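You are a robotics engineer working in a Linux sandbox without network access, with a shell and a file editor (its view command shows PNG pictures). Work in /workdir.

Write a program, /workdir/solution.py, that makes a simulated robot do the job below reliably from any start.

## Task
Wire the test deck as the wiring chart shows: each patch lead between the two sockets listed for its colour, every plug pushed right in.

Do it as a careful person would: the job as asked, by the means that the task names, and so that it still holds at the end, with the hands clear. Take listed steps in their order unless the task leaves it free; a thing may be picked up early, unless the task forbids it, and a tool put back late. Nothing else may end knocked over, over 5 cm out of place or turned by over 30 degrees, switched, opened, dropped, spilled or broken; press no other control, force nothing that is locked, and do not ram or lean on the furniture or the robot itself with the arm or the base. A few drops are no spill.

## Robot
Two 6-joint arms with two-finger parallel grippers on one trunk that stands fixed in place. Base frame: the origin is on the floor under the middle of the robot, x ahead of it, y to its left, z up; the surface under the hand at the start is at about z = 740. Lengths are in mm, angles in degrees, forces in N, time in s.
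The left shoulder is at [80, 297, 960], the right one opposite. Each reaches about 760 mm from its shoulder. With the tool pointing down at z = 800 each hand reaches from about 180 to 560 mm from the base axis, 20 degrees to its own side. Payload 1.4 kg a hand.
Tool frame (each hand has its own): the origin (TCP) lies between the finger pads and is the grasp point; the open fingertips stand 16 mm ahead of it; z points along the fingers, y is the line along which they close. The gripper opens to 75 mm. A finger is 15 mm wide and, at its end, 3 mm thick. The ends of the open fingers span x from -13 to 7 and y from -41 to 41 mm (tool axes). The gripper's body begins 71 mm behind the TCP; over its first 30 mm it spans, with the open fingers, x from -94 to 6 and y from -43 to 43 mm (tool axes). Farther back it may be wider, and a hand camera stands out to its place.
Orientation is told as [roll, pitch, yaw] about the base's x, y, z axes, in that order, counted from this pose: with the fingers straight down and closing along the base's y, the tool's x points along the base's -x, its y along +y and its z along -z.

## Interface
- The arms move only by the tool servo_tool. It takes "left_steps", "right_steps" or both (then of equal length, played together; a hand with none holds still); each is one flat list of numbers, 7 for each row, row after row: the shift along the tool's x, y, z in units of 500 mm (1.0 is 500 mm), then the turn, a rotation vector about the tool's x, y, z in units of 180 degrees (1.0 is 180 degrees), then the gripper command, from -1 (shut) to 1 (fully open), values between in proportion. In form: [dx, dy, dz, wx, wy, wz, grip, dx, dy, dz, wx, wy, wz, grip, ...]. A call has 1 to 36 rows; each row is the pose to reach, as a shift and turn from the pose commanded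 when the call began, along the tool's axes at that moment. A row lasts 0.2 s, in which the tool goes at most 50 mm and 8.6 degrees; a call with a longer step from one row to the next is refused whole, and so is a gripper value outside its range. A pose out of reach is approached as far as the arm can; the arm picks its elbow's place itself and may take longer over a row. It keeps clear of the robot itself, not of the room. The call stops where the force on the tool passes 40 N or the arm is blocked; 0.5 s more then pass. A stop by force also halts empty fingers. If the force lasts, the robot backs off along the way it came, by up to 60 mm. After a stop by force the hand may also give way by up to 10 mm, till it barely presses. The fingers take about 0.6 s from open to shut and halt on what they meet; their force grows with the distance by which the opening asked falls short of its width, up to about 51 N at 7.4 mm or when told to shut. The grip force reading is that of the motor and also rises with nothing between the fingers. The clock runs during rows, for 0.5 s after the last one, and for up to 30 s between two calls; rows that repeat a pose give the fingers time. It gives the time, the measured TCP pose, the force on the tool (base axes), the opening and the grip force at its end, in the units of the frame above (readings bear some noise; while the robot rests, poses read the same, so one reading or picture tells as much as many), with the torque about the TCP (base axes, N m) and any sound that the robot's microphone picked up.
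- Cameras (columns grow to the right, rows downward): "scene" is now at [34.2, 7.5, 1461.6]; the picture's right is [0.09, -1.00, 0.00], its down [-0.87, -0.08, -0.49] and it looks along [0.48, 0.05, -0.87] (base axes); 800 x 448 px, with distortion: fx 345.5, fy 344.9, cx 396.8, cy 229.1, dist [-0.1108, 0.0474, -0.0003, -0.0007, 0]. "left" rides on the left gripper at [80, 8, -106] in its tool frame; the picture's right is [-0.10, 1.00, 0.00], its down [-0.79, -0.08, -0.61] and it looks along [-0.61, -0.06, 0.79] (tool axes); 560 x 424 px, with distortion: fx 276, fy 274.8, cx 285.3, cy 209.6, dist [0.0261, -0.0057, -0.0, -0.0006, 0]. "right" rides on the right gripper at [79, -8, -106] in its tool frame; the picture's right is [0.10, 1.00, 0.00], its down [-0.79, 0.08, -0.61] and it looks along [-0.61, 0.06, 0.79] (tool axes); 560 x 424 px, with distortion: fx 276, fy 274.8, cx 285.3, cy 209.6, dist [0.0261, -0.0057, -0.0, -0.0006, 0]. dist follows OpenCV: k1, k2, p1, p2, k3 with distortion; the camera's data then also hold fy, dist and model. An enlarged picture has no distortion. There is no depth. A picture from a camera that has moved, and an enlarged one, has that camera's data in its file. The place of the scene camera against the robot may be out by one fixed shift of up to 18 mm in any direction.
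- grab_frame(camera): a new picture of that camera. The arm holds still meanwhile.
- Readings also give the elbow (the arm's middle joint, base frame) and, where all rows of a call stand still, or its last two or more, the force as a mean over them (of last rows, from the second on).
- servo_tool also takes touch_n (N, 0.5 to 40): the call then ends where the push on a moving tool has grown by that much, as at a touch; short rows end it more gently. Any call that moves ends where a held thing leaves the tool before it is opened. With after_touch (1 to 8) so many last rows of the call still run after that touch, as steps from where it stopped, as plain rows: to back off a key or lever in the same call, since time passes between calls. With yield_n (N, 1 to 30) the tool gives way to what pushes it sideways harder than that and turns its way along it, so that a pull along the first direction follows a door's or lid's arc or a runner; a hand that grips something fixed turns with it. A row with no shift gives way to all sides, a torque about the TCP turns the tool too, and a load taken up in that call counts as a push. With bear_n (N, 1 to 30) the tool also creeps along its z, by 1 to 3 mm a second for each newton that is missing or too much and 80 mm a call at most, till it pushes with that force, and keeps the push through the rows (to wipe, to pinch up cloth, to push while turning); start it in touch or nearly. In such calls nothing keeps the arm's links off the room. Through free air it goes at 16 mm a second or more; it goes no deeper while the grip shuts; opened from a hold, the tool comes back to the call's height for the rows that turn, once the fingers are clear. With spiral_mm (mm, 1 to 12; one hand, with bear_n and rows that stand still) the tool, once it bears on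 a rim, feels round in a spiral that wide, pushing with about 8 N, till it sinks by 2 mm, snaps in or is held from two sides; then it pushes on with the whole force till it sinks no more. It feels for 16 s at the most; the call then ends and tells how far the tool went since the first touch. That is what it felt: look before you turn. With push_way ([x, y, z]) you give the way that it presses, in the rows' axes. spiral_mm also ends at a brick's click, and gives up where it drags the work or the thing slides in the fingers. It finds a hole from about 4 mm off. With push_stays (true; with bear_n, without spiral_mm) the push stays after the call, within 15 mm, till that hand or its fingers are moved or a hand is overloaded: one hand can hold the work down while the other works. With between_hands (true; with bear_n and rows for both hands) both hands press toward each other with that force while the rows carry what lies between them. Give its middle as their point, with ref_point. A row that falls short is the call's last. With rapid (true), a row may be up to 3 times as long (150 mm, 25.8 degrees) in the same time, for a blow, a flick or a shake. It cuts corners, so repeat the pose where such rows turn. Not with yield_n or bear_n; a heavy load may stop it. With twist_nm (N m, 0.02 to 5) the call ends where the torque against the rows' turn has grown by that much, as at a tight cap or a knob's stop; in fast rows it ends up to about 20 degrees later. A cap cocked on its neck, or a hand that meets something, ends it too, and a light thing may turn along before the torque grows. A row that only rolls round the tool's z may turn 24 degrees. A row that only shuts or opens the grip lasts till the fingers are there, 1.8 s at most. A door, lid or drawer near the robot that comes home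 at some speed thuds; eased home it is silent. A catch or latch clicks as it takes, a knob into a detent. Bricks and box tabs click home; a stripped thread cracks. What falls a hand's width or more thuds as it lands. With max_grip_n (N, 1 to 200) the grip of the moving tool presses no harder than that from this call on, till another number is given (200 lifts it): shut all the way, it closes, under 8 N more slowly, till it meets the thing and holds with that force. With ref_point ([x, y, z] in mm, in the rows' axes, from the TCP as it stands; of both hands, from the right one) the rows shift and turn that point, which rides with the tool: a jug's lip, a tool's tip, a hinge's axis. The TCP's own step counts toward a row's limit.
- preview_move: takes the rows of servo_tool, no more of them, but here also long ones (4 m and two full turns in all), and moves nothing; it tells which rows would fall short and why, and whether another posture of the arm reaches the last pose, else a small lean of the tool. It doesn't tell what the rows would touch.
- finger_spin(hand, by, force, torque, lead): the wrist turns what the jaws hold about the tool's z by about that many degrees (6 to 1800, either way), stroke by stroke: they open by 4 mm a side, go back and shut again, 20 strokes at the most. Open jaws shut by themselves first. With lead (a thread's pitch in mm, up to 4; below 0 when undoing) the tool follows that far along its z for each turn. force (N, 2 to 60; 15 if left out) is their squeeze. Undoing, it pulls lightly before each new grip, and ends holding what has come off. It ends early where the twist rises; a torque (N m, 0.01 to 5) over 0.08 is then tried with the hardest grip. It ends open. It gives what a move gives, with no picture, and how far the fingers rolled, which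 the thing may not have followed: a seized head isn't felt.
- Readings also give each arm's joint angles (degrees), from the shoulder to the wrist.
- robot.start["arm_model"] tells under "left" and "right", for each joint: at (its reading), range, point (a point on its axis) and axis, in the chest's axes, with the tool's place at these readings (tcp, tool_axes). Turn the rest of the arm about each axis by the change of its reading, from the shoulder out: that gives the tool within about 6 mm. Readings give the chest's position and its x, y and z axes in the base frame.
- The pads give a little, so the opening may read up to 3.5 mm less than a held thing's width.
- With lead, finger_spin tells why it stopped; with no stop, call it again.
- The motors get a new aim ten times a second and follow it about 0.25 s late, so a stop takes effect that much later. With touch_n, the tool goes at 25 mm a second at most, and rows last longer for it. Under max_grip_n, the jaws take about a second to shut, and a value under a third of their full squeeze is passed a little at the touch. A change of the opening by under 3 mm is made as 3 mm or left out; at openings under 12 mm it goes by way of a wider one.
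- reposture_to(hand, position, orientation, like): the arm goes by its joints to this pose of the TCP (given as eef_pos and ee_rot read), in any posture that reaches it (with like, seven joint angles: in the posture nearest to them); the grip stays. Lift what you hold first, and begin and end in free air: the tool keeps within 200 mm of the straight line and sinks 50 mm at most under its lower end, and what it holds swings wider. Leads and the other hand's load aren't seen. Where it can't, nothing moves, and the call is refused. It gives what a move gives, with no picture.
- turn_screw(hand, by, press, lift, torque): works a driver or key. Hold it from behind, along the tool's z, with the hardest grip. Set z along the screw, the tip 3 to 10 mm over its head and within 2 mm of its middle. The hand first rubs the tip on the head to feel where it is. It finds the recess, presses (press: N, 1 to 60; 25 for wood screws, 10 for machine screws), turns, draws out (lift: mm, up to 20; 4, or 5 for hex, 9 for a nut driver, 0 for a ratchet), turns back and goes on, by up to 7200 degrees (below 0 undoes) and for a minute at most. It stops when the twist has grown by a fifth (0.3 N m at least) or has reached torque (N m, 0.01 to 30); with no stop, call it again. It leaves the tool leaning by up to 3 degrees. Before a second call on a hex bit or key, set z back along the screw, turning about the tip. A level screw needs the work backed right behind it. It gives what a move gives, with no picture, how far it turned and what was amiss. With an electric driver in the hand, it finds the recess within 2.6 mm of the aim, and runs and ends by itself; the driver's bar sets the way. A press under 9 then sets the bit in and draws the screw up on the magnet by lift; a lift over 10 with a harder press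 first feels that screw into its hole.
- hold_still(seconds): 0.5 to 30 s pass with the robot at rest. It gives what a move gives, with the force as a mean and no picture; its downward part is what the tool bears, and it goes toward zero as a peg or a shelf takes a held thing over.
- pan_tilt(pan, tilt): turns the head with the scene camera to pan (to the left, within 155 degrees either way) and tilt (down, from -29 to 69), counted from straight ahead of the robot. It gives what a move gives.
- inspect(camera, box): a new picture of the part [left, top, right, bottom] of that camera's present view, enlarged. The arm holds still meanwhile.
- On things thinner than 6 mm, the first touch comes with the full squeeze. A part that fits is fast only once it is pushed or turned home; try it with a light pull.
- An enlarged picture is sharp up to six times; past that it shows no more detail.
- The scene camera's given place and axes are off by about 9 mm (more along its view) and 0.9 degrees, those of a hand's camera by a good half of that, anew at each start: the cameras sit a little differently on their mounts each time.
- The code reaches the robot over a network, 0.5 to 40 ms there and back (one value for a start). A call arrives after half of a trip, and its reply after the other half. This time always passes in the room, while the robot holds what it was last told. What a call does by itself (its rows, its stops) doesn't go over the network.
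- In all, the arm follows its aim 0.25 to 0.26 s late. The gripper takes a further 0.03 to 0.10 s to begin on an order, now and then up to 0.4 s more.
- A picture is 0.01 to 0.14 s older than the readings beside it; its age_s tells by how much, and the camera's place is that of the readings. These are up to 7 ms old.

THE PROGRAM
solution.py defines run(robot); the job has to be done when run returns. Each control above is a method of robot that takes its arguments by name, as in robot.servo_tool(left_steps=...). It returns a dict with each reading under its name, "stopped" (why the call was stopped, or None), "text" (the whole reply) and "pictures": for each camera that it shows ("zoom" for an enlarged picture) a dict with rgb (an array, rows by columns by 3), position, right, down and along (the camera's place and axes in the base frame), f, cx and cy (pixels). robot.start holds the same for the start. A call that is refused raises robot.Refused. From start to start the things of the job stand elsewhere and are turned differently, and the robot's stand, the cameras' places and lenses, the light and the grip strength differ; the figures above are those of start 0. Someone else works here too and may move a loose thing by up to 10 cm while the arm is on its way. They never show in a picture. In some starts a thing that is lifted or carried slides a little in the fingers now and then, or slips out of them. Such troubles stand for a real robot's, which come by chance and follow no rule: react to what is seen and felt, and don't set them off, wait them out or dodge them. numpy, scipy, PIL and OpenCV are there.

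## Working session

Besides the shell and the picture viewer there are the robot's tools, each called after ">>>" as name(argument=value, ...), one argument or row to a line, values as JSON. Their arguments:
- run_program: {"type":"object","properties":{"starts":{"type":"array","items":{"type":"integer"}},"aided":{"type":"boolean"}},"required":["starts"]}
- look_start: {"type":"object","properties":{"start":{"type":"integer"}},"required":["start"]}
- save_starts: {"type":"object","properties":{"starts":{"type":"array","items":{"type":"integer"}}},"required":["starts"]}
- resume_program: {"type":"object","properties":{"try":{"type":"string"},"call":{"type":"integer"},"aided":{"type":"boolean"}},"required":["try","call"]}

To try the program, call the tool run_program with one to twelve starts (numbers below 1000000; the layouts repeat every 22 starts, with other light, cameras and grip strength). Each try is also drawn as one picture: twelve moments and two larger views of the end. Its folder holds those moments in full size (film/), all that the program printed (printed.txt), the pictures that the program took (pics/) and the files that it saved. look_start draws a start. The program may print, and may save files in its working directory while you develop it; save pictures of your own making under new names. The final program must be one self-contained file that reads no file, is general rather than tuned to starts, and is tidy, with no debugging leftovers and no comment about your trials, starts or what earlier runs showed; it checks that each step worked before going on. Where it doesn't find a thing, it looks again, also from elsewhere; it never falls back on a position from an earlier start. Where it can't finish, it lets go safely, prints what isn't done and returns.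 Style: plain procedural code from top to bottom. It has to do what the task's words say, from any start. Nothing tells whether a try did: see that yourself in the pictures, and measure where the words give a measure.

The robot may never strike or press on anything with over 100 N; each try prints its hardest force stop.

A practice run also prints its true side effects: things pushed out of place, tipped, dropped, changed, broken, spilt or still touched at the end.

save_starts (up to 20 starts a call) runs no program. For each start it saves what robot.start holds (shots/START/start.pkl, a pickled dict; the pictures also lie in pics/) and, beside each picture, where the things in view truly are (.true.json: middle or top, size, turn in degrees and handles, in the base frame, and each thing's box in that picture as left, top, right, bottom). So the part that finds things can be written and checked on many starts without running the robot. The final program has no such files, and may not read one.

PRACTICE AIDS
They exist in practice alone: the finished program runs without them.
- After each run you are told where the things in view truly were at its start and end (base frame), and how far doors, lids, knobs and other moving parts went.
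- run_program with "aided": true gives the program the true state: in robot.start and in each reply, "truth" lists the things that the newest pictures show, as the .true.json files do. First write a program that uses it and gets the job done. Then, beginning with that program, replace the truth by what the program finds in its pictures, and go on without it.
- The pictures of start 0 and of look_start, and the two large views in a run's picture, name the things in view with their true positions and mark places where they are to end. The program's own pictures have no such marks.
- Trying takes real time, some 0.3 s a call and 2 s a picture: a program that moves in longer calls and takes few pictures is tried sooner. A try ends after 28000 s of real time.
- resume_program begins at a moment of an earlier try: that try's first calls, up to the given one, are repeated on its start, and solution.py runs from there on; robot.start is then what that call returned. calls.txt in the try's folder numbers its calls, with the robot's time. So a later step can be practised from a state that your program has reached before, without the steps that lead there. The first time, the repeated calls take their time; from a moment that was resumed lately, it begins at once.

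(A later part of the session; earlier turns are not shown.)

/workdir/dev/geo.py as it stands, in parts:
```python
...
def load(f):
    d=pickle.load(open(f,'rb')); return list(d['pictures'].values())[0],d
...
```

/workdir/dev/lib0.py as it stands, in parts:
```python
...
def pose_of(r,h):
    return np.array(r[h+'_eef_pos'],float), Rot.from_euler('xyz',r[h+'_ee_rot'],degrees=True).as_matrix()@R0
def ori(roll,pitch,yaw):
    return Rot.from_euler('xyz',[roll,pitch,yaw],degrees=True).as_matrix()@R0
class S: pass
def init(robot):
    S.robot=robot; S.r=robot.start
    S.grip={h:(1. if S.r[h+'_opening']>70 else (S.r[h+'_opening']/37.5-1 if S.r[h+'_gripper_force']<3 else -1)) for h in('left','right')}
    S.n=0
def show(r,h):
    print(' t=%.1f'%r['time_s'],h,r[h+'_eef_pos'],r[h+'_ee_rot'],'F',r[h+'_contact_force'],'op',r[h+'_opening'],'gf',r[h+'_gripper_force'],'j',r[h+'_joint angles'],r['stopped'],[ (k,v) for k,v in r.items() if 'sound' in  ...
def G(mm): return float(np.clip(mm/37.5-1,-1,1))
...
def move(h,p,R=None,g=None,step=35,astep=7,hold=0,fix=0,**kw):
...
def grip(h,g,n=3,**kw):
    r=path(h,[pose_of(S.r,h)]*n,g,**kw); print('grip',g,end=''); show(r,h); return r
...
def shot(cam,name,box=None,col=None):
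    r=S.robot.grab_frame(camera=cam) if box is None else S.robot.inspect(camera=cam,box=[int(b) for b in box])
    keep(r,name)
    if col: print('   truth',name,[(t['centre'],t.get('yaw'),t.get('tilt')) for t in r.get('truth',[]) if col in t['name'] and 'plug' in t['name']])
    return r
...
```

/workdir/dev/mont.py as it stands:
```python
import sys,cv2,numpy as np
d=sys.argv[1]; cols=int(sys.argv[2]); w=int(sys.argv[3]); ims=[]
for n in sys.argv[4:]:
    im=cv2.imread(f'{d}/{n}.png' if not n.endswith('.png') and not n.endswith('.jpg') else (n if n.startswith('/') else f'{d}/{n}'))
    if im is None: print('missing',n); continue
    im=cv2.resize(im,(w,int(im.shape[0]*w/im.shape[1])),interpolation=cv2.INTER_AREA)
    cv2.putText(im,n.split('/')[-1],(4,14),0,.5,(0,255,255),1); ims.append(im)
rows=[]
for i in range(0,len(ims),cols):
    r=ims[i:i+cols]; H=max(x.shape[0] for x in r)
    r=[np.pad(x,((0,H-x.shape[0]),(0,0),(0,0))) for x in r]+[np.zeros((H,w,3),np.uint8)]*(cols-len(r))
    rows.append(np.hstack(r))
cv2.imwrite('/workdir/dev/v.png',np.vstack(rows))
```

View /workdir/dev/v.png

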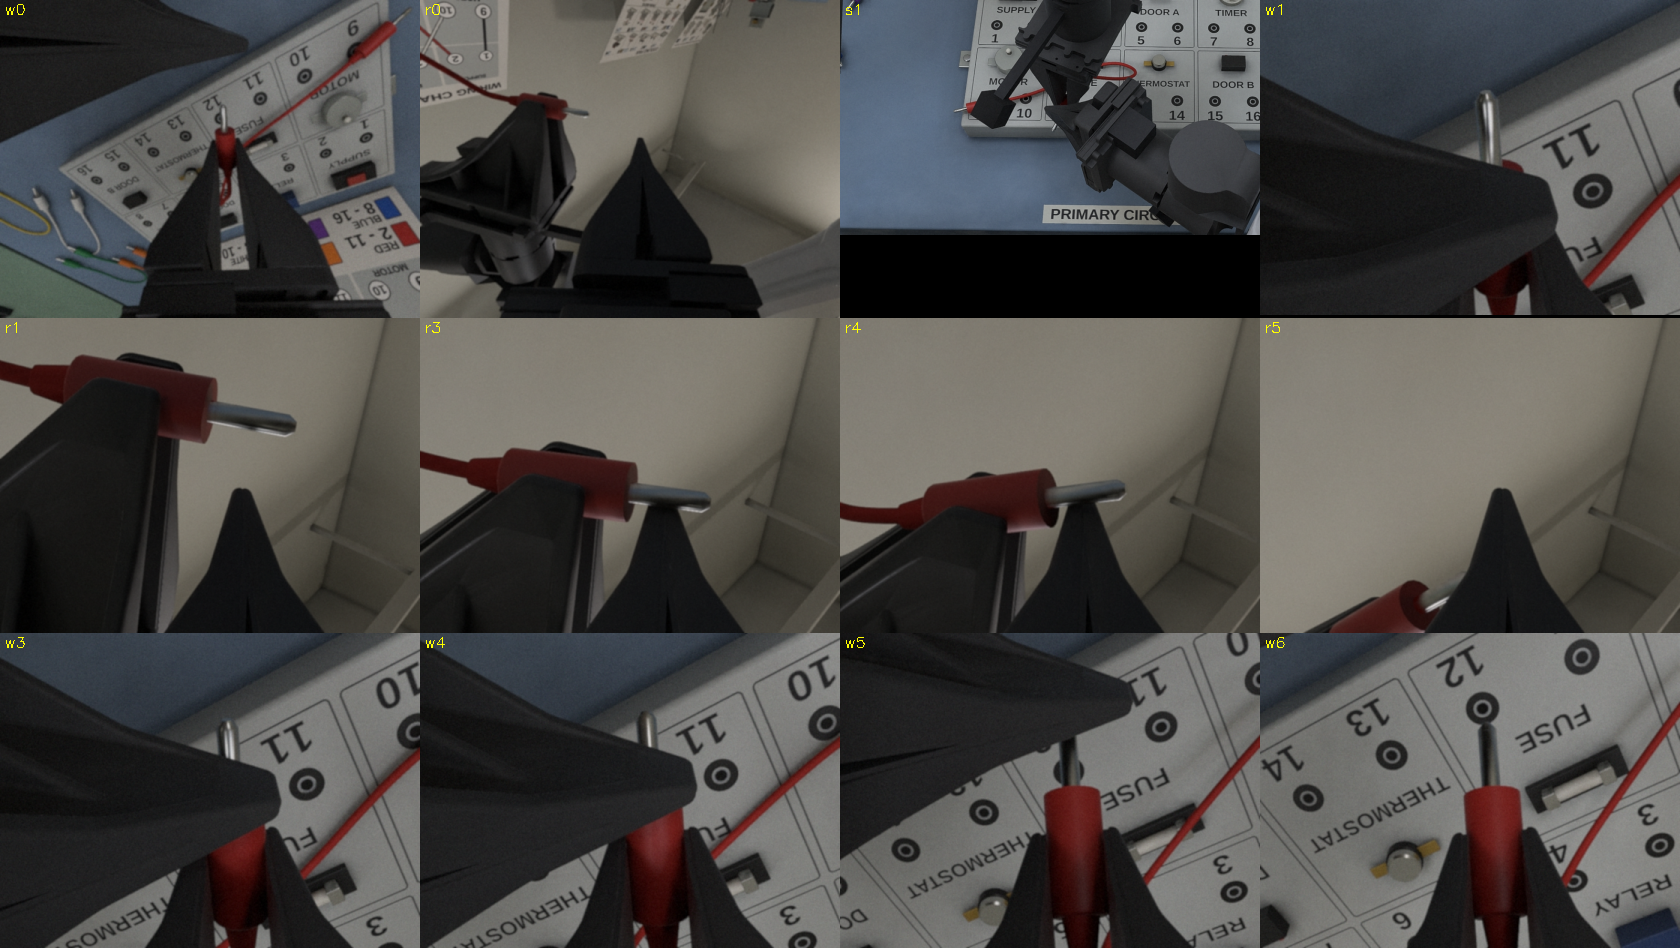

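```bash
cd /workdir; tail -1 runs/009_start4/calls.txt; cat >> dev/lib0.py <<'E'
def tplug(r,col,h):
    p=pose_of(S.r,h)[0]
    t=min([t for t in r['truth'] if col in t['name'] and 'plug' in t['name']],key=lambda t:np.linalg.norm(t['centre']-p))
    return t
def say(r):
    print('   TEXT',[l for l in r['text'].split('\n') if not l.startswith(('left_','right_','chest','head','time_s'))])
E
cat dev/lib0.py > solution.py; cat >> solution.py <<'E'
def run(robot):
    init(robot); S.scene=shot('scene','s0')['pictures']['scene']
    S.grip={'left':-1,'right':-1}
    E=np.array([300,110,880.]); R=ori(0,0,-20); Rh=ori(0,-68,55)
    ph=E+Rh@[-6,7,2]
    move('right',ph,Rh,fix=1)
    B=[200,100,380,235]
    move('left',E-R@[50,0,8],R)
    grip('left',-1,n=2,max_grip_n=3)
    move('left',E-R@[22,0,8],R,fix=1)
    shot('left','w1',B,col='red'); shot('right','r1',[190,110,370,245])
    for k,(x,z) in enumerate(((18,18),(12,26))):
        move('left',E-R@[x,0,z],R,step=6); show(S.r,'right')
        shot('left','w%d'%(k+2),B,col='red')
        shot('right','r%d'%(k+2),[190,110,370,245])
    grip('left',-1,n=2,max_grip_n=200)
    move('left',E-R@[55,0,26],R)
    r=shot('left','w6',B,col='red'); t=tplug(r,'red','left'); print(t)
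    move('right',[300,-120,900],ori(0,-50,70),g=1)
    th=t['tilt']; R=ori(0,-th,-20)
    sock=np.array([373.7,130.2,772])
    move('left',sock+[0,0,60]-R@[0,0,10],R,fix=1)
    for k in range(2):
        r=shot('left','v%d'%k,B,col='red'); t=tplug(r,'red','left'); print(t)
        move('left',pose_of(S.r,'left')[0]+sock+[0,0,30]-t['centre'],R,fix=1)
    r=shot('left','v2',B,col='red'); shot('right','r4',[190,110,370,245]); shot('left','v2f')
E
```

```text
77 60.5 s inspect
```

>>> resume_program(
  try="runs/009_start4",
  call=77,
  aided=true,
)

```text
start 4: the program ran to its end; ended at 77 s after 30 calls; force stops 0; side effects: pc red lead b is still touched; picture: runs/010_start4/film.png
truly, at the start (base frame, mm): blue patch lead middle [523.0, 492.0, 743.0]; blue banana plug middle [427.0, 469.0, 746.0], turned -61.0 degrees; blue banana plug middle [451.0, 423.0, 746.0], turned -61.0 degrees; red patch lead middle [458.0, 313.0, 743.0]; red banana plug middle [371.0, 360.0, 746.0], turned -104.0 degrees; red banana plug middle [359.0, 310.0, 746.0], turned -104.0 degrees; white patch lead middle [469.0, -248.0, 743.0]; white banana plug middle [402.0, -174.0, 746.0], turned -123.0 degrees; white banana plug middle [374.0, -217.0, 746.0], turned -123.0 degrees; yellow patch lead middle [372.0, -286.0, 743.0]; yellow banana plug middle [276.0, -261.0, 746.0], turned -90.0 degrees; yellow banana plug middle [276.0, -313.0, 746.0], turned -90.0 degrees; purple patch lead middle [634.0, 402.0, 743.0]; purple banana plug middle [552.0, 459.0, 746.0], turned -110.0 degrees; purple banana plug middle [535.0, 411.0, 746.0], turned -110.0 degrees; black patch lead middle [670.0, 353.0, 744.0]
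truly, at the end (base frame, mm): blue patch lead middle [523.0, 492.0, 743.0]; blue banana plug middle [427.0, 469.0, 746.0], turned -61.0 degrees; blue banana plug middle [451.0, 423.0, 746.0], turned -61.0 degrees; red patch lead middle [431.0, 139.0, 807.0]; red banana plug middle [368.0, 231.0, 778.0], turned -139.0 degrees; red banana plug middle [371.0, 131.0, 799.0], turned -102.0 degrees; white patch lead middle [469.0, -248.0, 743.0]; white banana plug middle [374.0, -217.0, 746.0], turned -123.0 degrees; yellow patch lead middle [372.0, -286.0, 743.0]; yellow banana plug middle [276.0, -261.0, 746.0], turned -90.0 degrees; yellow banana plug middle [276.0, -313.0, 746.0], turned -90.0 degrees; purple patch lead middle [634.0, 402.0, 743.0]; purple banana plug middle [552.0, 459.0, 746.0], turned -110.0 degrees; purple banana plug middle [535.0, 411.0, 746.0], turned -110.0 degrees; black patch lead middle [670.0, 353.0, 744.0]; black banana plug middle [572.0, 366.0, 746.0], turned -84.0 degrees
truth w3 [([367.0, 231.0, 778.0], -154.0, 90), ([316.0, 115.0, 887.0], -106.0, 44)]
grip -1 t=69.0 left [314.4, 105.0, 905.7] [-0.1, -0.8, -20.0] F [2.6, -1.2, -0.1] op 10.9 gf 56.4 j [35.4, 20.9, 0.0, 96.6, 61.6, 90.1, 15.4] None []
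move left [351.7  91.2 906. ] n 2 real 1.46 t=69.9 left [345.6, 94.9, 912.4] [0.1, 0.0, -20.0] F [-3.7, 2.8, -0.8] op 10.9 gf 56.4 j [34.0, 28.3, 0.0, 84.5, 67.2, 90.1, 14.0] None []
   truth w6 [([368.0, 232.0, 778.0], -152.0, 90), ([346.0, 103.0, 895.0], -106.0, 45)]
{'name': 'red banana plug', 'centre': [346.0, 103.0, 895.0], 'size': [12.0, 12.0, 50.0], 'yaw': -106.0, 'tilt': 45, 'foot_top_z': [872.0, 918.0]}
move right [ 300. -120.  900.] n 7 real 2.12 t=71.8 right [300.9, -119.5, 895.8] [1.1, -49.7, 68.1] F [0.0, 1.6, -1.3] op 74.9 gf 0.0 j [23.0, -13.6, 0.0, 146.4, 8.1, 56.4, -33.4] None []
move left [367.1 132.6 839.1] n 7 real 4.27 t=73.7 left [366.2, 130.0, 832.8] [-1.1, -43.7, -19.4] F [1.2, -1.6, 0.2] op 10.9 gf 55.9 j [31.3, 5.7, 0.0, 145.4, -14.3, 97.1, 8.7] None []
move left [367.1 132.6 839.1] n 1 real 1.52 t=74.5 left [367.6, 132.6, 838.4] [0.1, -44.9, -20.2] F [0.8, -0.8, -0.7] op 10.9 gf 56.0 j [31.3, 4.3, 0.0, 145.9, -14.6, 97.9, 7.9] None []
   truth v0 [([368.0, 231.0, 778.0], -139.0, 90), ([380.0, 135.0, 815.0], -102.0, 3)]
{'name': 'red banana plug', 'centre': [380.0, 135.0, 815.0], 'size': [12.0, 12.0, 50.0], 'yaw': -102.0, 'tilt': 3, 'foot_top_z': [790.0, 840.0]}
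move left [361.3 127.8 825.4] n 1 real 1.64 t=75.2 left [364.6, 130.0, 832.4] [0.5, -46.1, -20.3] F [0.8, 1.5, 1.7] op 10.9 gf 56.6 j [32.5, 5.3, 0.0, 147.8, -18.5, 99.3, 8.6] None []
move left [361.3 127.8 825.4] n 1 real 1.67 t=75.9 left [360.5, 128.7, 824.2] [0.3, -45.2, -20.1] F [0.0, -0.2, 1.1] op 10.9 gf 56.2 j [33.0, 6.7, 0.0, 148.2, -19.3, 99.4, 9.2] None []
   truth v1 [([368.0, 231.0, 778.0], -139.0, 90), ([374.0, 134.0, 802.0], -102.0, 3)]
{'name': 'red banana plug', 'centre': [374.0, 134.0, 802.0], 'size': [12.0, 12.0, 50.0], 'yaw': -102.0, 'tilt': 3, 'foot_top_z': [776.0, 827.0]}
move left [360.2 124.9 824.2] n 1 real 1.21 t=76.7 left [358.1, 125.2, 823.8] [-0.1, -44.9, -20.1] F [-0.3, 1.0, 0.5] op 10.9 gf 55.7 j [33.7, 6.7, 0.0, 148.2, -19.1, 99.5, 9.7] None []
move left [360.2 124.9 824.2] n 1 real 1.18 t=77.4 left [357.9, 125.6, 822.3] [-0.1, -44.7, -19.8] F [-2.2, 1.3, 0.5] op 10.9 gf 55.9 j [33.7, 7.1, 0.0, 148.1, -19.1, 99.6, 10.0] None []
   truth v2 [([368.0, 231.0, 778.0], -139.0, 90), ([371.0, 131.0, 799.0], -102.0, 3)]
```

```bash
cd /workdir; head -13 runs/010_start4/printed.txt | cut -c1-230; python3 dev/mont.py runs/010_start4 4 420 r1 r2 r3 w3 v0 v2 v2f r4
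```

```text
move right [296.6 117.4 884.8] n 4 real 1.34 t=61.8 right [290.0, 113.4, 865.6] [-1.4, -66.3, 57.4] F [-0.2, 0.1, -0.9] op 0.0 gf 40.0 j [63.0, 22.3, 0.0, 134.6, -43.0, 96.5, 2.2] None []
move right [296.6 117.4 884.8] n 1 real 0.61 t=62.5 right [294.9, 119.8, 884.9] [0.8, -67.9, 54.7] F [-1.1, -0.9, -2.5] op 0.0 gf 39.0 j [62.8, 20.2, 0.0, 132.8, -40.8, 96.7, 3.1] None []
move left [347.   92.9 888. ] n 2 real 1.53 t=63.5 left [349.6, 91.9, 892.9] [0.0, -0.2, -19.8] F [1.2, -1.6, 1.0] op 10.9 gf 55.4 j [34.0, 30.1, 0.0, 86.3, 63.5, 90.0, 14.2] None []
grip -1 t=64.4 left [349.5, 93.0, 891.3] [0.2, 0.2, -19.8] F [-2.2, 0.6, 0.1] op 11.5 gf 7.5 j [33.9, 30.4, 0.0, 86.3, 63.6, 90.2, 14.1] None []
move left [320.7 102.5 888. ] n 1 real 1.12 t=65.1 left [321.4, 103.1, 881.9] [0.4, 1.0, -20.0] F [3.5, -1.4, 1.1] op 11.5 gf 7.4 j [35.1, 25.6, 0.0, 95.9, 59.6, 90.2, 15.0] None []
move left [320.7 102.5 888. ] n 1 real 1.38 t=65.8 left [320.3, 102.6, 887.9] [0.2, 0.0, -20.1] F [1.0, -1.6, 0.4] op 11.5 gf 6.9 j [35.3, 24.1, 0.0, 96.5, 59.5, 90.2, 15.2] None []
   truth w1 [([367.0, 231.0, 778.0], -154.0, 90), ([322.0, 113.0, 870.0], -106.0, 45)]
move left [316.9 103.8 898. ] n 2 real 1.48 t=66.8 left [316.9, 102.5, 895.7] [0.1, -0.2, -20.1] F [0.8, 0.0, -1.1] op 11.5 gf 7.3 j [35.5, 22.8, 0.0, 96.4, 60.6, 90.2, 15.4] None []
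 t=66.8 right [295.1, 119.8, 885.1] [0.8, -67.9, 54.7] F [0.6, -1.0, -1.7] op 0.0 gf 39.6 j [62.8, 20.2, 0.0, 132.8, -40.8, 96.7, 3.1] None []
   truth w2 [([367.0, 231.0, 778.0], -154.0, 90), ([319.0, 113.0, 878.0], -106.0, 44)]
move left [311.3 105.9 906. ] n 3 real 1.63 t=68.0 left [314.3, 105.2, 905.7] [-0.2, -0.6, -20.0] F [2.4, -2.2, -0.7] op 11.5 gf 7.8 j [35.4, 21.1, 0.0, 96.5, 61.8, 90.0, 15.4] None []
 t=68.0 right [295.2, 120.0, 885.4] [0.8, -68.0, 54.7] F [-0.3, -0.6, -1.4] op 0.0 gf 38.9 j [62.8, 20.2, 0.0, 132.8, -40.8, 96.7, 3.0] None []
   truth w3 [([367.0, 231.0, 778.0], -154.0, 90), ([316.0, 115.0, 887.0], -106.0, 44)]
```

View /workdir/dev/v.png

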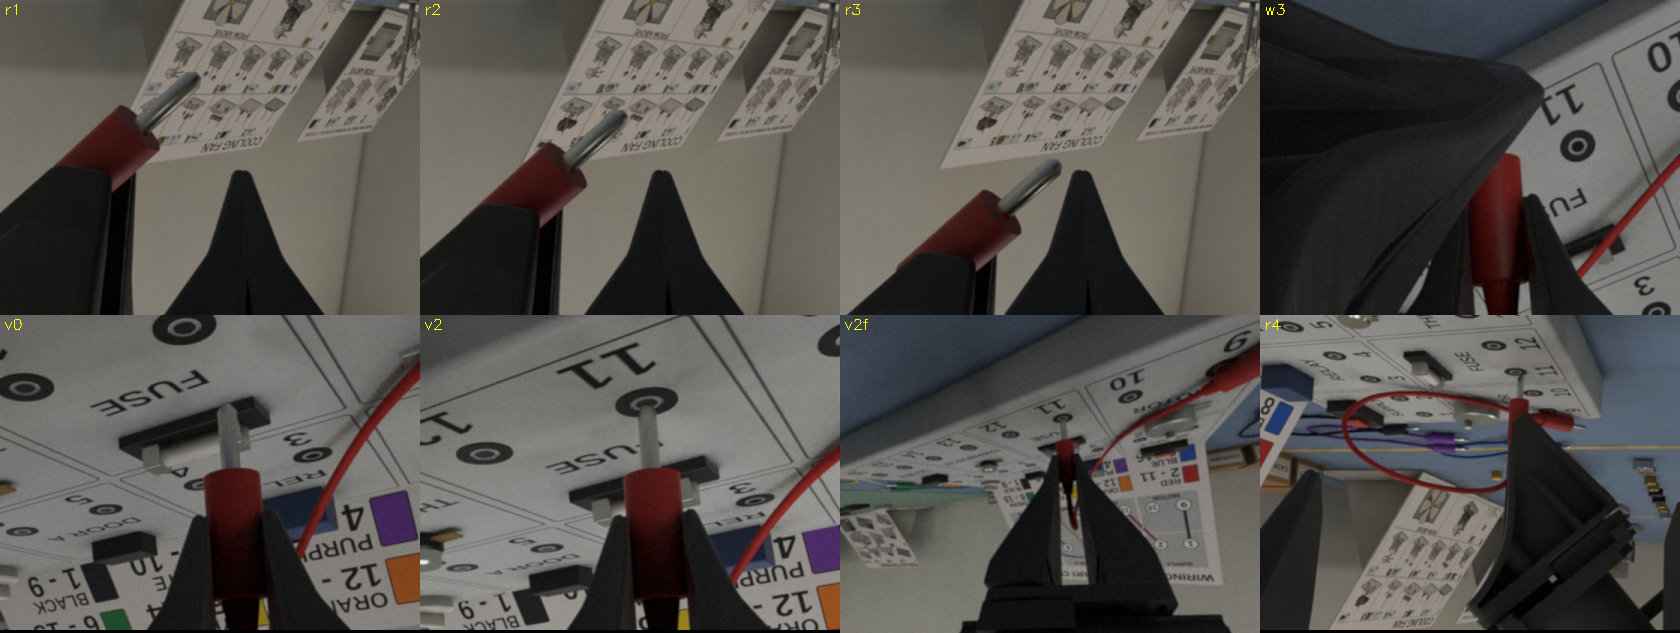

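```bash
cd /workdir; tail -1 runs/010_start4/calls.txt; cat dev/lib0.py > solution.py; cat >> solution.py <<'E'
def run(robot):
    init(robot); S.scene=shot('scene','s0')['pictures']['scene']
    S.grip={'left':-1,'right':1}
    B=[200,100,380,235]; BR=[200,110,320,200]
    p,R=pose_of(S.r,'left'); way=[float(x) for x in R.T@[0,0,-1]]
    for k,kw in enumerate([dict(bear_n=8,spiral_mm=4),dict(bear_n=20),dict(bear_n=28)]):
        t=time.time()
        r=robot.servo_tool(left_steps=[0,0,0,0,0,0,-1]*(3 if k==0 else 15),push_way=way,**kw); S.r=r; show(r,'left'); say(r); print(time.time()-t)
        shot('left','w%d'%k,B,col='red'); shot('right','r%d'%k,BR)
    r=grip('left',G(22)); say(r)
    shot('left','w3',B,col='red'); shot('right','r3',BR)
    p,R=pose_of(S.r,'left')
    r=move('left',p+[0,0,25]-R@[0,0,60],R); say(r)
    shot('left','w4',B,col='red'); shot('right','r4',[150,80,390,260])
E
```

```text
107 77.4 s grab_frame
```

>>> resume_program(
  try="runs/010_start4",
  call=107,
  aided=true,
)

```text
start 4: the program ran to its end; ended at 105 s after 16 calls; force stops 1, the hardest at 98 N; side effects: none; picture: runs/011_start4/film.png
truly, at the start (base frame, mm): blue patch lead middle [523.0, 492.0, 743.0]; blue banana plug middle [427.0, 469.0, 746.0], turned -61.0 degrees; blue banana plug middle [451.0, 423.0, 746.0], turned -61.0 degrees; red patch lead middle [458.0, 313.0, 743.0]; red banana plug middle [371.0, 360.0, 746.0], turned -104.0 degrees; red banana plug middle [359.0, 310.0, 746.0], turned -104.0 degrees; white patch lead middle [469.0, -248.0, 743.0]; white banana plug middle [402.0, -174.0, 746.0], turned -123.0 degrees; white banana plug middle [374.0, -217.0, 746.0], turned -123.0 degrees; yellow patch lead middle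 [372.0, -286.0, 743.0]; yellow banana plug middle [276.0, -261.0, 746.0], turned -90.0 degrees; yellow banana plug middle [276.0, -313.0, 746.0], turned -90.0 degrees; purple patch lead middle [634.0, 402.0, 743.0]; purple banana plug middle [552.0, 459.0, 746.0], turned -110.0 degrees; purple banana plug middle [535.0, 411.0, 746.0], turned -110.0 degrees; black patch lead middle [670.0, 353.0, 744.0]
truly, at the end (base frame, mm): blue patch lead middle [523.0, 492.0, 743.0]; blue banana plug middle [427.0, 469.0, 746.0], turned -61.0 degrees; blue banana plug middle [451.0, 423.0, 746.0], turned -61.0 degrees; red patch lead middle [434.0, 142.0, 800.0]; red banana plug middle [367.0, 231.0, 778.0], turned -139.0 degrees; red banana plug middle [375.0, 131.0, 781.0], turned -99.0 degrees; white patch lead middle [469.0, -248.0, 743.0]; white banana plug middle [374.0, -217.0, 746.0], turned -123.0 degrees; yellow patch lead middle [372.0, -286.0, 743.0]; yellow banana plug middle [276.0, -261.0, 746.0], turned -90.0 degrees; yellow banana plug middle [276.0, -313.0, 746.0], turned -90.0 degrees; purple patch lead middle [634.0, 402.0, 743.0]; purple banana plug middle [552.0, 459.0, 746.0], turned -110.0 degrees; purple banana plug middle [535.0, 411.0, 746.0], turned -110.0 degrees; black patch lead middle [670.0, 353.0, 744.0]; black banana plug middle [572.0, 366.0, 746.0], turned -84.0 degrees
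 t=95.4 left [360.1, 125.2, 807.5] [-1.0, -46.9, -17.4] F [-0.8, -0.1, 5.3] op 10.9 gf 56.6 j [34.1, 11.3, 0.0, 150.6, -27.8, 101.1, 11.5] None []
   TEXT ["left joints allow a turn about the tool's z of: [130.0, -110.0]", 'the left tool went since the first touch: [-0.4, 0.5, -4.2]']
26.580565214157104
   truth w0 [([367.0, 231.0, 778.0], -139.0, 90), ([375.0, 130.0, 785.0], -99.0, 2)]
 t=99.0 left [359.8, 125.2, 802.6] [-1.3, -48.0, -17.1] F [-9.3, 5.3, 18.8] op 10.9 gf 56.1 j [34.2, 12.9, 0.0, 151.9, -31.8, 101.3, 11.5] None [('heard', 'snap')]
   TEXT ["left joints allow a turn about the tool's z of: [130.0, -110.0]", 'heard: snap']
4.803985357284546
   truth w1 [([367.0, 231.0, 778.0], -139.0, 90), ([375.0, 131.0, 782.0], -99.0, 2)]
 t=102.5 left [360.2, 125.8, 800.4] [-1.3, -48.4, -16.9] F [-15.8, 9.2, 29.2] op 10.9 gf 55.6 j [34.2, 13.6, 0.0, 152.3, -33.3, 101.6, 11.6] None []
   TEXT ["left joints allow a turn about the tool's z of: [130.0, -110.0]"]
4.172072172164917
   truth w2 [([367.0, 230.0, 778.0], -139.0, 90), ([375.0, 131.0, 781.0], -98.0, 2)]
grip -0.41333333333333333 t=103.5 left [360.4, 126.1, 796.5] [-0.7, -48.5, -17.3] F [-3.1, 0.8, 4.9] op 21.8 gf 0.0 j [34.4, 14.7, 0.0, 152.5, -34.6, 102.1, 11.5] stopped in row 1 (left hand): the force on the tool passed its limit at 98 N (the readings are from after the stop); the commanded pose is now the measured one []
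   TEXT ["left joints allow a turn about the tool's z of: [130.0, -110.0]", 'stops so far: 1, the hardest at 98 N', 'stopped in row 1 (left hand): the force on the tool passed its limit at 98 N (the readings are from after the stop); the commanded pose is now the measured one']
   truth w3 [([367.0, 231.0, 778.0], -139.0, 90), ([375.0, 131.0, 781.0], -99.0, 1)]
move left [317.7 140.2 861.3] n 3 real 0.63 t=104.6 left [320.2, 136.3, 861.6] [-1.2, -48.6, -17.2] F [1.2, 0.3, 0.1] op 21.8 gf 0.1 j [37.9, -11.0, 0.0, 155.3, -11.2, 104.3, 14.0] None []
   TEXT ["left joints allow a turn about the tool's z of: [140.0, -110.0]", 'stops so far: 1, the hardest at 98 N']
   truth w4 [([367.0, 231.0, 778.0], -139.0, 90), ([375.0, 131.0, 781.0], -99.0, 1)]
```

```bash
cd /workdir; python3 dev/mont.py runs/011_start4 4 420 r0 r1 r3 r4 w0 w1 w3 w4
```

```text
(no output)
```

View /workdir/dev/v.png

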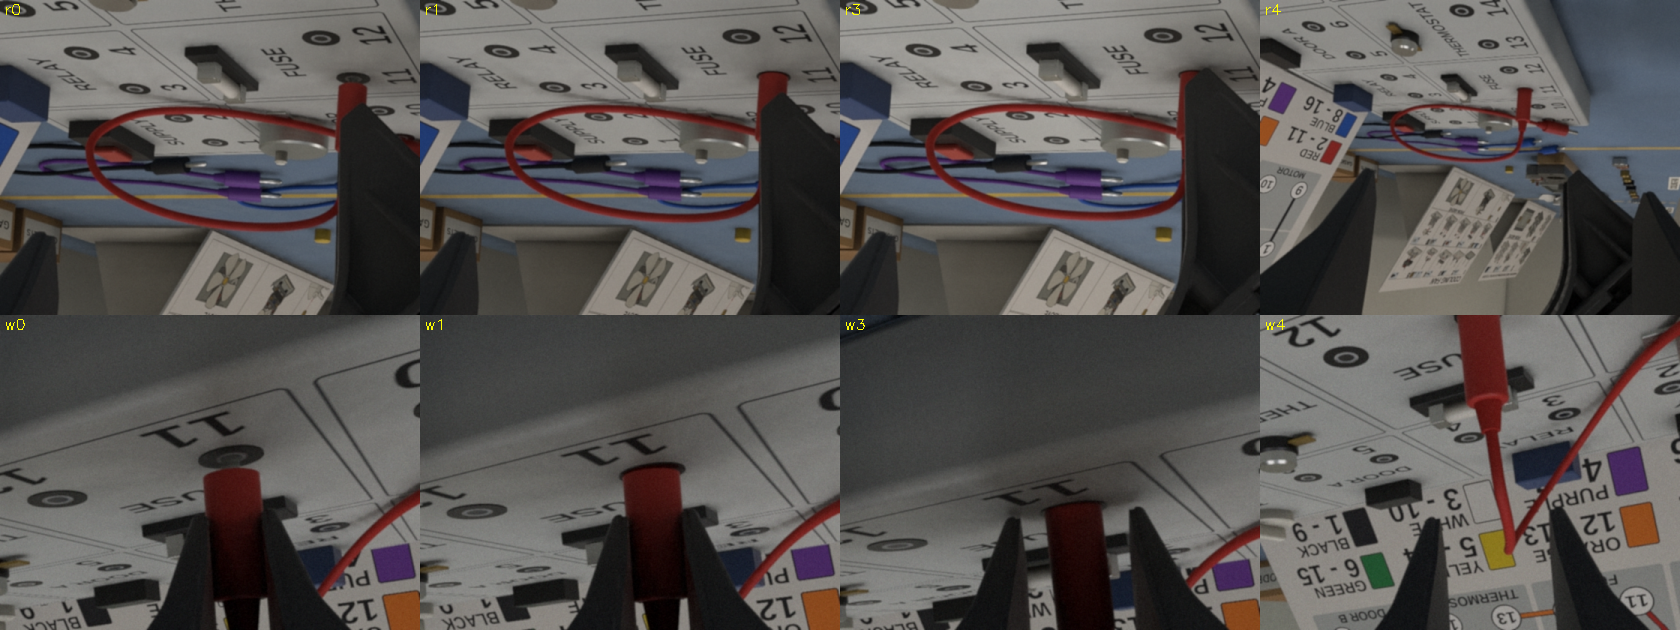

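```bash
cd /workdir; cat dev/lib0.py > solution.py; cat >> solution.py <<'E'
def both(tl,tr):
    P={h:pose_of(S.r,h) for h in('left','right')}; T={'left':tl,'right':tr}; n=1; D={}
    for h in P:
        w=Rot.from_matrix(P[h][1].T@T[h][1]).as_rotvec(); d=P[h][1].T@(np.array(T[h][0])-P[h][0]); D[h]=(d,w)
        n=max(n,int(np.ceil(np.linalg.norm(d)/40)),int(np.ceil(np.degrees(np.linalg.norm(w))/8)))
    S.r=S.robot.servo_tool(**{h+'_steps':[float(x) for i in list(range(1,n+1))+[n] for x in list(D[h][0]*i/n/500)+list(D[h][1]*i/n/np.pi)+[1]] for h in P})
    show(S.r,'left'); show(S.r,'right')
def run(robot):
    init(robot); t0=time.time(); out={}
    def take(name,cam,box=None):
        r=robot.grab_frame(camera=cam) if box is None else robot.inspect(camera=cam,box=box)
        p=dict(list(r['pictures'].values())[0]); p['state']={k:v for k,v in S.r.items() if k not in('pictures','text')}; p['truth']=r.get('truth'); out[name]=p
    both(([150,600,1010],ori(0,0,60)),([150,-600,1010],ori(0,0,-60)))
    S.r=robot.pan_tilt(pan=0,tilt=58)
    take('scene','scene')
    for i,u in enumerate((130,310,490)):
        for j,v in enumerate((20,120,220)):
            take('tile%d%d'%(i,j),'scene',[u,v,u+200,v+112])
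    both(([290,330,900],ori(0,0,0)),([290,-330,900],ori(0,0,0)))
    for h in('left','right'):
        take(h+'_tips',h,[160,120,440,250]); take(h+'_full',h,[0,0,560,424]); take(h+'_raw',h)
    pickle.dump(out,open('survey.pkl','wb'))
    print('real',time.time()-t0, t0)
E
```

```text
(no output)
```

>>> run_program(
  starts=[22,23,24,25],
  aided=true,
)

```text
start 22: the program ran to its end; ended at 8 s after 19 calls; force stops 0; side effects: none; picture: runs/012_start22/film.png
truly, at the start (base frame, mm): blue patch lead middle [514.0, 422.0, 743.0]; blue banana plug middle [436.0, 484.0, 746.0], turned -113.0 degrees; blue banana plug middle [416.0, 436.0, 746.0], turned -113.0 degrees; red patch lead middle [368.0, 391.0, 743.0]; red banana plug middle [274.0, 423.0, 746.0], turned -94.0 degrees; red banana plug middle [270.0, 371.0, 746.0], turned -94.0 degrees; white patch lead middle [366.0, -229.0, 743.0]; white banana plug middle [303.0, -151.0, 746.0], turned -126.0 degrees; white banana plug middle [273.0, -194.0, 746.0], turned -126.0 degrees; yellow patch lead middle [429.0, -280.0, 744.0]; yellow banana plug middle [345.0, -230.0, 746.0], turned -105.0 degrees; yellow banana plug middle [327.0, -282.0, 746.0], turned -104.0 degrees; purple patch lead middle [626.0, 510.0, 743.0]; purple banana plug middle [527.0, 523.0, 746.0], turned -82.0 degrees; purple banana plug middle [534.0, 471.0, 746.0], turned -82.0 degrees; black patch lead middle [693.0, 355.0, 743.0]
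truly, at the end (base frame, mm): blue patch lead middle [514.0, 422.0, 743.0]; blue banana plug middle [436.0, 484.0, 746.0], turned -113.0 degrees; blue banana plug middle [416.0, 436.0, 746.0], turned -113.0 degrees; red patch lead middle [368.0, 391.0, 743.0]; red banana plug middle [274.0, 423.0, 746.0], turned -94.0 degrees; red banana plug middle [270.0, 371.0, 746.0], turned -94.0 degrees; white patch lead middle [366.0, -229.0, 743.0]; white banana plug middle [303.0, -151.0, 746.0], turned -126.0 degrees; white banana plug middle [273.0, -194.0, 746.0], turned -126.0 degrees; yellow patch lead middle [429.0, -280.0, 744.0]; yellow banana plug middle [345.0, -230.0, 746.0], turned -105.0 degrees; yellow banana plug middle [327.0, -282.0, 746.0], turned -104.0 degrees; purple patch lead middle [626.0, 510.0, 743.0]; black patch lead middle [693.0, 355.0, 743.0]; black banana plug middle [604.0, 398.0, 746.0], turned -100.0 degrees; black banana plug middle [594.0, 347.0, 746.0], turned -101.0 degrees
 t=4.0 left [149.0, 598.3, 1011.5] [0.3, -0.4, 59.3] F [-1.1, -2.5, -2.1] op 75.0 gf 0.1 j [-71.6, 18.4, 0.0, 75.9, 85.2, 90.2, -12.2] None []
 t=4.0 right [150.7, -597.4, 1009.3] [-0.4, -0.3, -59.9] F [-0.9, 3.4, -1.9] op 75.0 gf 0.1 j [-71.2, 18.4, 0.0, 76.4, 84.9, 90.4, -11.3] None []
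 t=8.1 left [294.6, 333.6, 903.4] [-0.6, -0.6, 0.3] F [-0.6, 0.7, 1.2] op 75.0 gf 0.1 j [-7.3, 4.1, 0.0, 117.9, 57.4, 89.3, -7.0] None []
 t=8.1 right [292.9, -333.1, 909.3] [0.3, -0.7, 0.0] F [-0.5, -0.4, 0.4] op 75.0 gf 0.0 j [-7.1, 3.2, 0.0, 117.4, 58.7, 89.6, -7.0] None []
real 27.922017812728882 1798624196.8097131

start 23: the program ran to its end; ended at 8 s after 19 calls; force stops 0; side effects: none; picture: runs/012_start23/film.png
truly, at the start (base frame, mm): blue patch lead middle [386.0, 398.0, 743.0]; blue banana plug middle [289.0, 420.0, 746.0], turned -87.0 degrees; blue banana plug middle [291.0, 368.0, 746.0], turned -88.0 degrees; red patch lead middle [472.0, 240.0, 743.0]; red banana plug middle [396.0, 297.0, 746.0], turned -120.0 degrees; red banana plug middle [370.0, 252.0, 746.0], turned -120.0 degrees; white patch lead middle [398.0, -226.0, 743.0]; white banana plug middle [305.0, -193.0, 746.0], turned -94.0 degrees; white banana plug middle [301.0, -245.0, 746.0], turned -94.0 degrees; yellow patch lead middle [528.0, -390.0, 743.0]; yellow banana plug middle [440.0, -344.0, 746.0], turned -103.0 degrees; yellow banana plug middle [429.0, -394.0, 746.0], turned -103.0 degrees; purple patch lead middle [516.0, 386.0, 744.0]; purple banana plug middle [418.0, 392.0, 746.0], turned -80.0 degrees; purple banana plug middle [427.0, 341.0, 746.0], turned -80.0 degrees; black patch lead middle [607.0, 364.0, 743.0]
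truly, at the end (base frame, mm): blue patch lead middle [386.0, 398.0, 743.0]; blue banana plug middle [289.0, 420.0, 746.0], turned -87.0 degrees; blue banana plug middle [291.0, 368.0, 746.0], turned -88.0 degrees; red patch lead middle [472.0, 240.0, 743.0]; red banana plug middle [396.0, 297.0, 746.0], turned -120.0 degrees; red banana plug middle [370.0, 252.0, 746.0], turned -120.0 degrees; white patch lead middle [398.0, -226.0, 743.0]; white banana plug middle [305.0, -193.0, 746.0], turned -94.0 degrees; white banana plug middle [301.0, -245.0, 746.0], turned -94.0 degrees; yellow patch lead middle [528.0, -390.0, 743.0]; yellow banana plug middle [440.0, -344.0, 746.0], turned -103.0 degrees; yellow banana plug middle [429.0, -394.0, 746.0], turned -103.0 degrees; purple patch lead middle [516.0, 386.0, 744.0]; purple banana plug middle [418.0, 392.0, 746.0], turned -80.0 degrees; purple banana plug middle [427.0, 341.0, 746.0], turned -80.0 degrees; black patch lead middle [607.0, 364.0, 743.0]
 t=3.5 left [151.5, 597.6, 1009.0] [0.0, -0.3, 59.8] F [-1.6, -3.0, -1.8] op 74.9 gf 0.1 j [-71.3, 18.6, 0.0, 76.2, 84.9, 90.0, -11.5] None []
 t=3.5 right [149.7, -597.8, 1010.8] [-0.3, 0.0, -60.0] F [-0.9, 3.0, -1.5] op 74.9 gf 0.1 j [-71.5, 18.8, 0.0, 75.6, 85.6, 90.3, -11.5] None []
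 t=7.5 left [289.4, 332.5, 903.7] [-0.4, -0.1, 0.2] F [2.1, 0.8, -0.2] op 74.9 gf 0.0 j [-7.1, 3.4, 0.0, 118.7, 57.8, 89.6, -6.9] None []
 t=7.5 right [293.1, -331.9, 901.3] [0.3, -0.7, 0.2] F [-0.9, 0.6, 0.6] op 74.9 gf 0.0 j [-6.8, 3.7, 0.0, 118.8, 56.8, 89.6, -7.0] None []
real 27.790122032165527 1798624196.6398284

start 24: the program ran to its end; ended at 8 s after 19 calls; force stops 0; side effects: none; picture: runs/012_start24/film.png
truly, at the start (base frame, mm): blue patch lead middle [411.0, 486.0, 743.0]; blue banana plug middle [309.0, 492.0, 746.0], turned -72.0 degrees; blue banana plug middle [325.0, 443.0, 746.0], turned -72.0 degrees; red patch lead middle [329.0, 374.0, 743.0]; red banana plug middle [230.0, 366.0, 746.0], turned -70.0 degrees; red banana plug middle [248.0, 317.0, 746.0], turned -70.0 degrees; white patch lead middle [401.0, -233.0, 743.0]; white banana plug middle [325.0, -196.0, 746.0], turned -121.0 degrees; white banana plug middle [298.0, -240.0, 746.0], turned -121.0 degrees; yellow patch lead middle [480.0, -287.0, 743.0]; yellow banana plug middle [386.0, -252.0, 746.0], turned -93.0 degrees; yellow banana plug middle [383.0, -304.0, 746.0], turned -93.0 degrees; purple patch lead middle [650.0, 416.0, 743.0]; purple banana plug middle [562.0, 463.0, 746.0], turned -103.0 degrees; purple banana plug middle [550.0, 412.0, 746.0], turned -103.0 degrees; black patch lead middle [583.0, 291.0, 743.0]
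truly, at the end (base frame, mm): blue patch lead middle [411.0, 486.0, 743.0]; blue banana plug middle [309.0, 492.0, 746.0], turned -72.0 degrees; blue banana plug middle [325.0, 443.0, 746.0], turned -72.0 degrees; red patch lead middle [329.0, 374.0, 743.0]; red banana plug middle [230.0, 366.0, 746.0], turned -70.0 degrees; red banana plug middle [248.0, 317.0, 746.0], turned -70.0 degrees; white patch lead middle [401.0, -233.0, 743.0]; white banana plug middle [325.0, -196.0, 746.0], turned -121.0 degrees; white banana plug middle [298.0, -240.0, 746.0], turned -121.0 degrees; yellow patch lead middle [480.0, -287.0, 743.0]; yellow banana plug middle [386.0, -252.0, 746.0], turned -93.0 degrees; yellow banana plug middle [383.0, -304.0, 746.0], turned -93.0 degrees; purple patch lead middle [650.0, 416.0, 743.0]; purple banana plug middle [562.0, 463.0, 746.0], turned -103.0 degrees; purple banana plug middle [550.0, 412.0, 746.0], turned -103.0 degrees; black patch lead middle [583.0, 291.0, 743.0]
 t=3.8 left [151.7, 598.0, 1011.1] [0.1, -0.4, 59.5] F [-1.1, -2.5, -1.8] op 74.9 gf 0.1 j [-71.3, 18.6, 0.0, 75.7, 85.3, 90.0, -11.8] None []
 t=3.8 right [148.2, -597.2, 1011.7] [-0.4, -0.3, -60.1] F [0.0, 3.1, -1.8] op 74.9 gf 0.0 j [-71.6, 18.2, 0.0, 76.1, 85.3, 90.3, -11.5] None []
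 t=7.7 left [290.7, 333.1, 902.6] [-0.6, -0.3, 0.6] F [1.9, 0.7, 0.7] op 74.9 gf 0.1 j [-7.4, 3.6, 0.0, 118.7, 57.4, 89.3, -6.8] None []
 t=7.7 right [292.7, -332.4, 904.6] [0.6, -0.6, 0.2] F [0.4, -1.0, -0.3] op 74.9 gf 0.0 j [-7.0, 3.5, 0.0, 118.3, 57.6, 89.4, -7.2] None []
real 26.950100421905518 1798624193.351811

start 25: the program ran to its end; ended at 7 s after 19 calls; force stops 0; side effects: none; picture: runs/012_start25/film.png
truly, at the start (base frame, mm): blue patch lead middle [470.0, 482.0, 743.0]; blue banana plug middle [368.0, 496.0, 746.0], turned -58.0 degrees; blue banana plug middle [396.0, 452.0, 746.0], turned -58.0 degrees; red patch lead middle [387.0, 284.0, 743.0]; red banana plug middle [301.0, 308.0, 746.0], turned -106.0 degrees; red banana plug middle [287.0, 258.0, 746.0], turned -106.0 degrees; white patch lead middle [372.0, -217.0, 743.0]; white banana plug middle [279.0, -181.0, 746.0], turned -96.0 degrees; white banana plug middle [274.0, -232.0, 746.0], turned -96.0 degrees; yellow patch lead middle [517.0, -261.0, 743.0]; yellow banana plug middle [418.0, -262.0, 746.0], turned -74.0 degrees; yellow banana plug middle [432.0, -312.0, 746.0], turned -74.0 degrees; purple patch lead middle [637.0, 450.0, 743.0]; purple banana plug middle [540.0, 471.0, 746.0], turned -87.0 degrees; purple banana plug middle [543.0, 419.0, 746.0], turned -87.0 degrees; orange patch lead middle [628.0, -219.0, 743.0]
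truly, at the end (base frame, mm): blue patch lead middle [470.0, 482.0, 743.0]; blue banana plug middle [368.0, 496.0, 746.0], turned -58.0 degrees; blue banana plug middle [396.0, 452.0, 746.0], turned -58.0 degrees; red patch lead middle [387.0, 284.0, 743.0]; red banana plug middle [301.0, 308.0, 746.0], turned -106.0 degrees; red banana plug middle [287.0, 258.0, 746.0], turned -106.0 degrees; white patch lead middle [372.0, -217.0, 743.0]; white banana plug middle [279.0, -181.0, 746.0], turned -96.0 degrees; white banana plug middle [274.0, -232.0, 746.0], turned -96.0 degrees; yellow patch lead middle [517.0, -261.0, 743.0]; yellow banana plug middle [418.0, -262.0, 746.0], turned -74.0 degrees; yellow banana plug middle [432.0, -312.0, 746.0], turned -74.0 degrees; purple patch lead middle [637.0, 450.0, 743.0]; purple banana plug middle [543.0, 419.0, 746.0], turned -87.0 degrees; black patch lead middle [656.0, 380.0, 743.0]; black banana plug middle [557.0, 374.0, 746.0], turned -71.0 degrees
 t=3.1 left [150.7, 598.2, 1008.7] [0.3, -0.4, 60.0] F [-0.2, -3.7, -1.5] op 74.9 gf 0.1 j [-71.4, 18.4, 0.0, 76.5, 84.6, 90.2, -11.4] None []
 t=3.1 right [150.3, -599.0, 1010.9] [-0.2, -0.2, -59.4] F [0.6, -1.4, 1.1] op 74.9 gf 0.0 j [-71.4, 18.8, 0.0, 75.4, 85.5, 90.1, -12.0] None []
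 t=7.2 left [290.4, 329.5, 906.7] [-0.7, -0.7, -0.1] F [-0.1, 0.4, 0.4] op 74.9 gf 0.1 j [-6.6, 2.8, 0.0, 118.6, 58.0, 89.2, -6.7] None []
 t=7.2 right [292.2, -328.9, 899.7] [0.5, -0.6, -0.5] F [0.1, -0.1, 0.8] op 74.9 gf 0.1 j [-6.4, 3.8, 0.0, 119.2, 56.5, 89.4, -5.9] None []
real 27.154894590377808 1798624196.3384018
```

```bash
cd /workdir; cat > dev/t1.py <<'E'
import pickle,numpy as np,cv2,sys
def project(c,P):
    d=P-c['position']; z=d@c['along']
    return np.stack([c['cx']+c['f']*(d@c['right'])/z,c['cy']+c['f']*(d@c['down'])/z],-1)
ims=[]
for s in (22,24):
    o=pickle.load(open(f'runs/012_start{s}/survey.pkl','rb'))
    X,Y=np.meshgrid(np.arange(900,100,-1.),np.arange(700,-650,-1.),indexing='ij'); P=np.stack([X,Y,X*0+746],-1)
    im=np.zeros(X.shape+(3,),np.uint8)
    for k,c in o.items():
        if 'tile' not in k: continue
        uv=project(c,P).astype('f4'); H,W=c['rgb'].shape[:2]
        m=(uv[...,0]>=0)&(uv[...,0]<W-1)&(uv[...,1]>=0)&(uv[...,1]<H-1)
        im[m]=cv2.remap(c['rgb'],uv[...,0],uv[...,1],cv2.INTER_LINEAR)[m]
    ims.append(im[:,:,::-1])
    if s==22:
        for k in('scene','left_tips','left_full','left_raw','right_tips'): cv2.imwrite(f'dev/{k}.png',o[k]['rgb'][:,:,::-1]); print(k,o[k]['rgb'].shape,o[k]['f'],o[k]['cx'],o[k]['cy'])
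cv2.imwrite('dev/o.png',np.vstack(ims))
E
python3 dev/t1.py; python3 dev/mont.py dev 3 560 scene left_full left_raw left_tips right_tips
```

```text
scene (448, 800, 3) 295.8 396.8 229.1
left_tips (420, 560, 3) 555.5 250.5 259.4
left_full (420, 560, 3) 275.8 284.5 207.6
left_raw (424, 560, 3) 276.0 285.3 209.6
right_tips (420, 560, 3) 555.5 250.5 259.4
```

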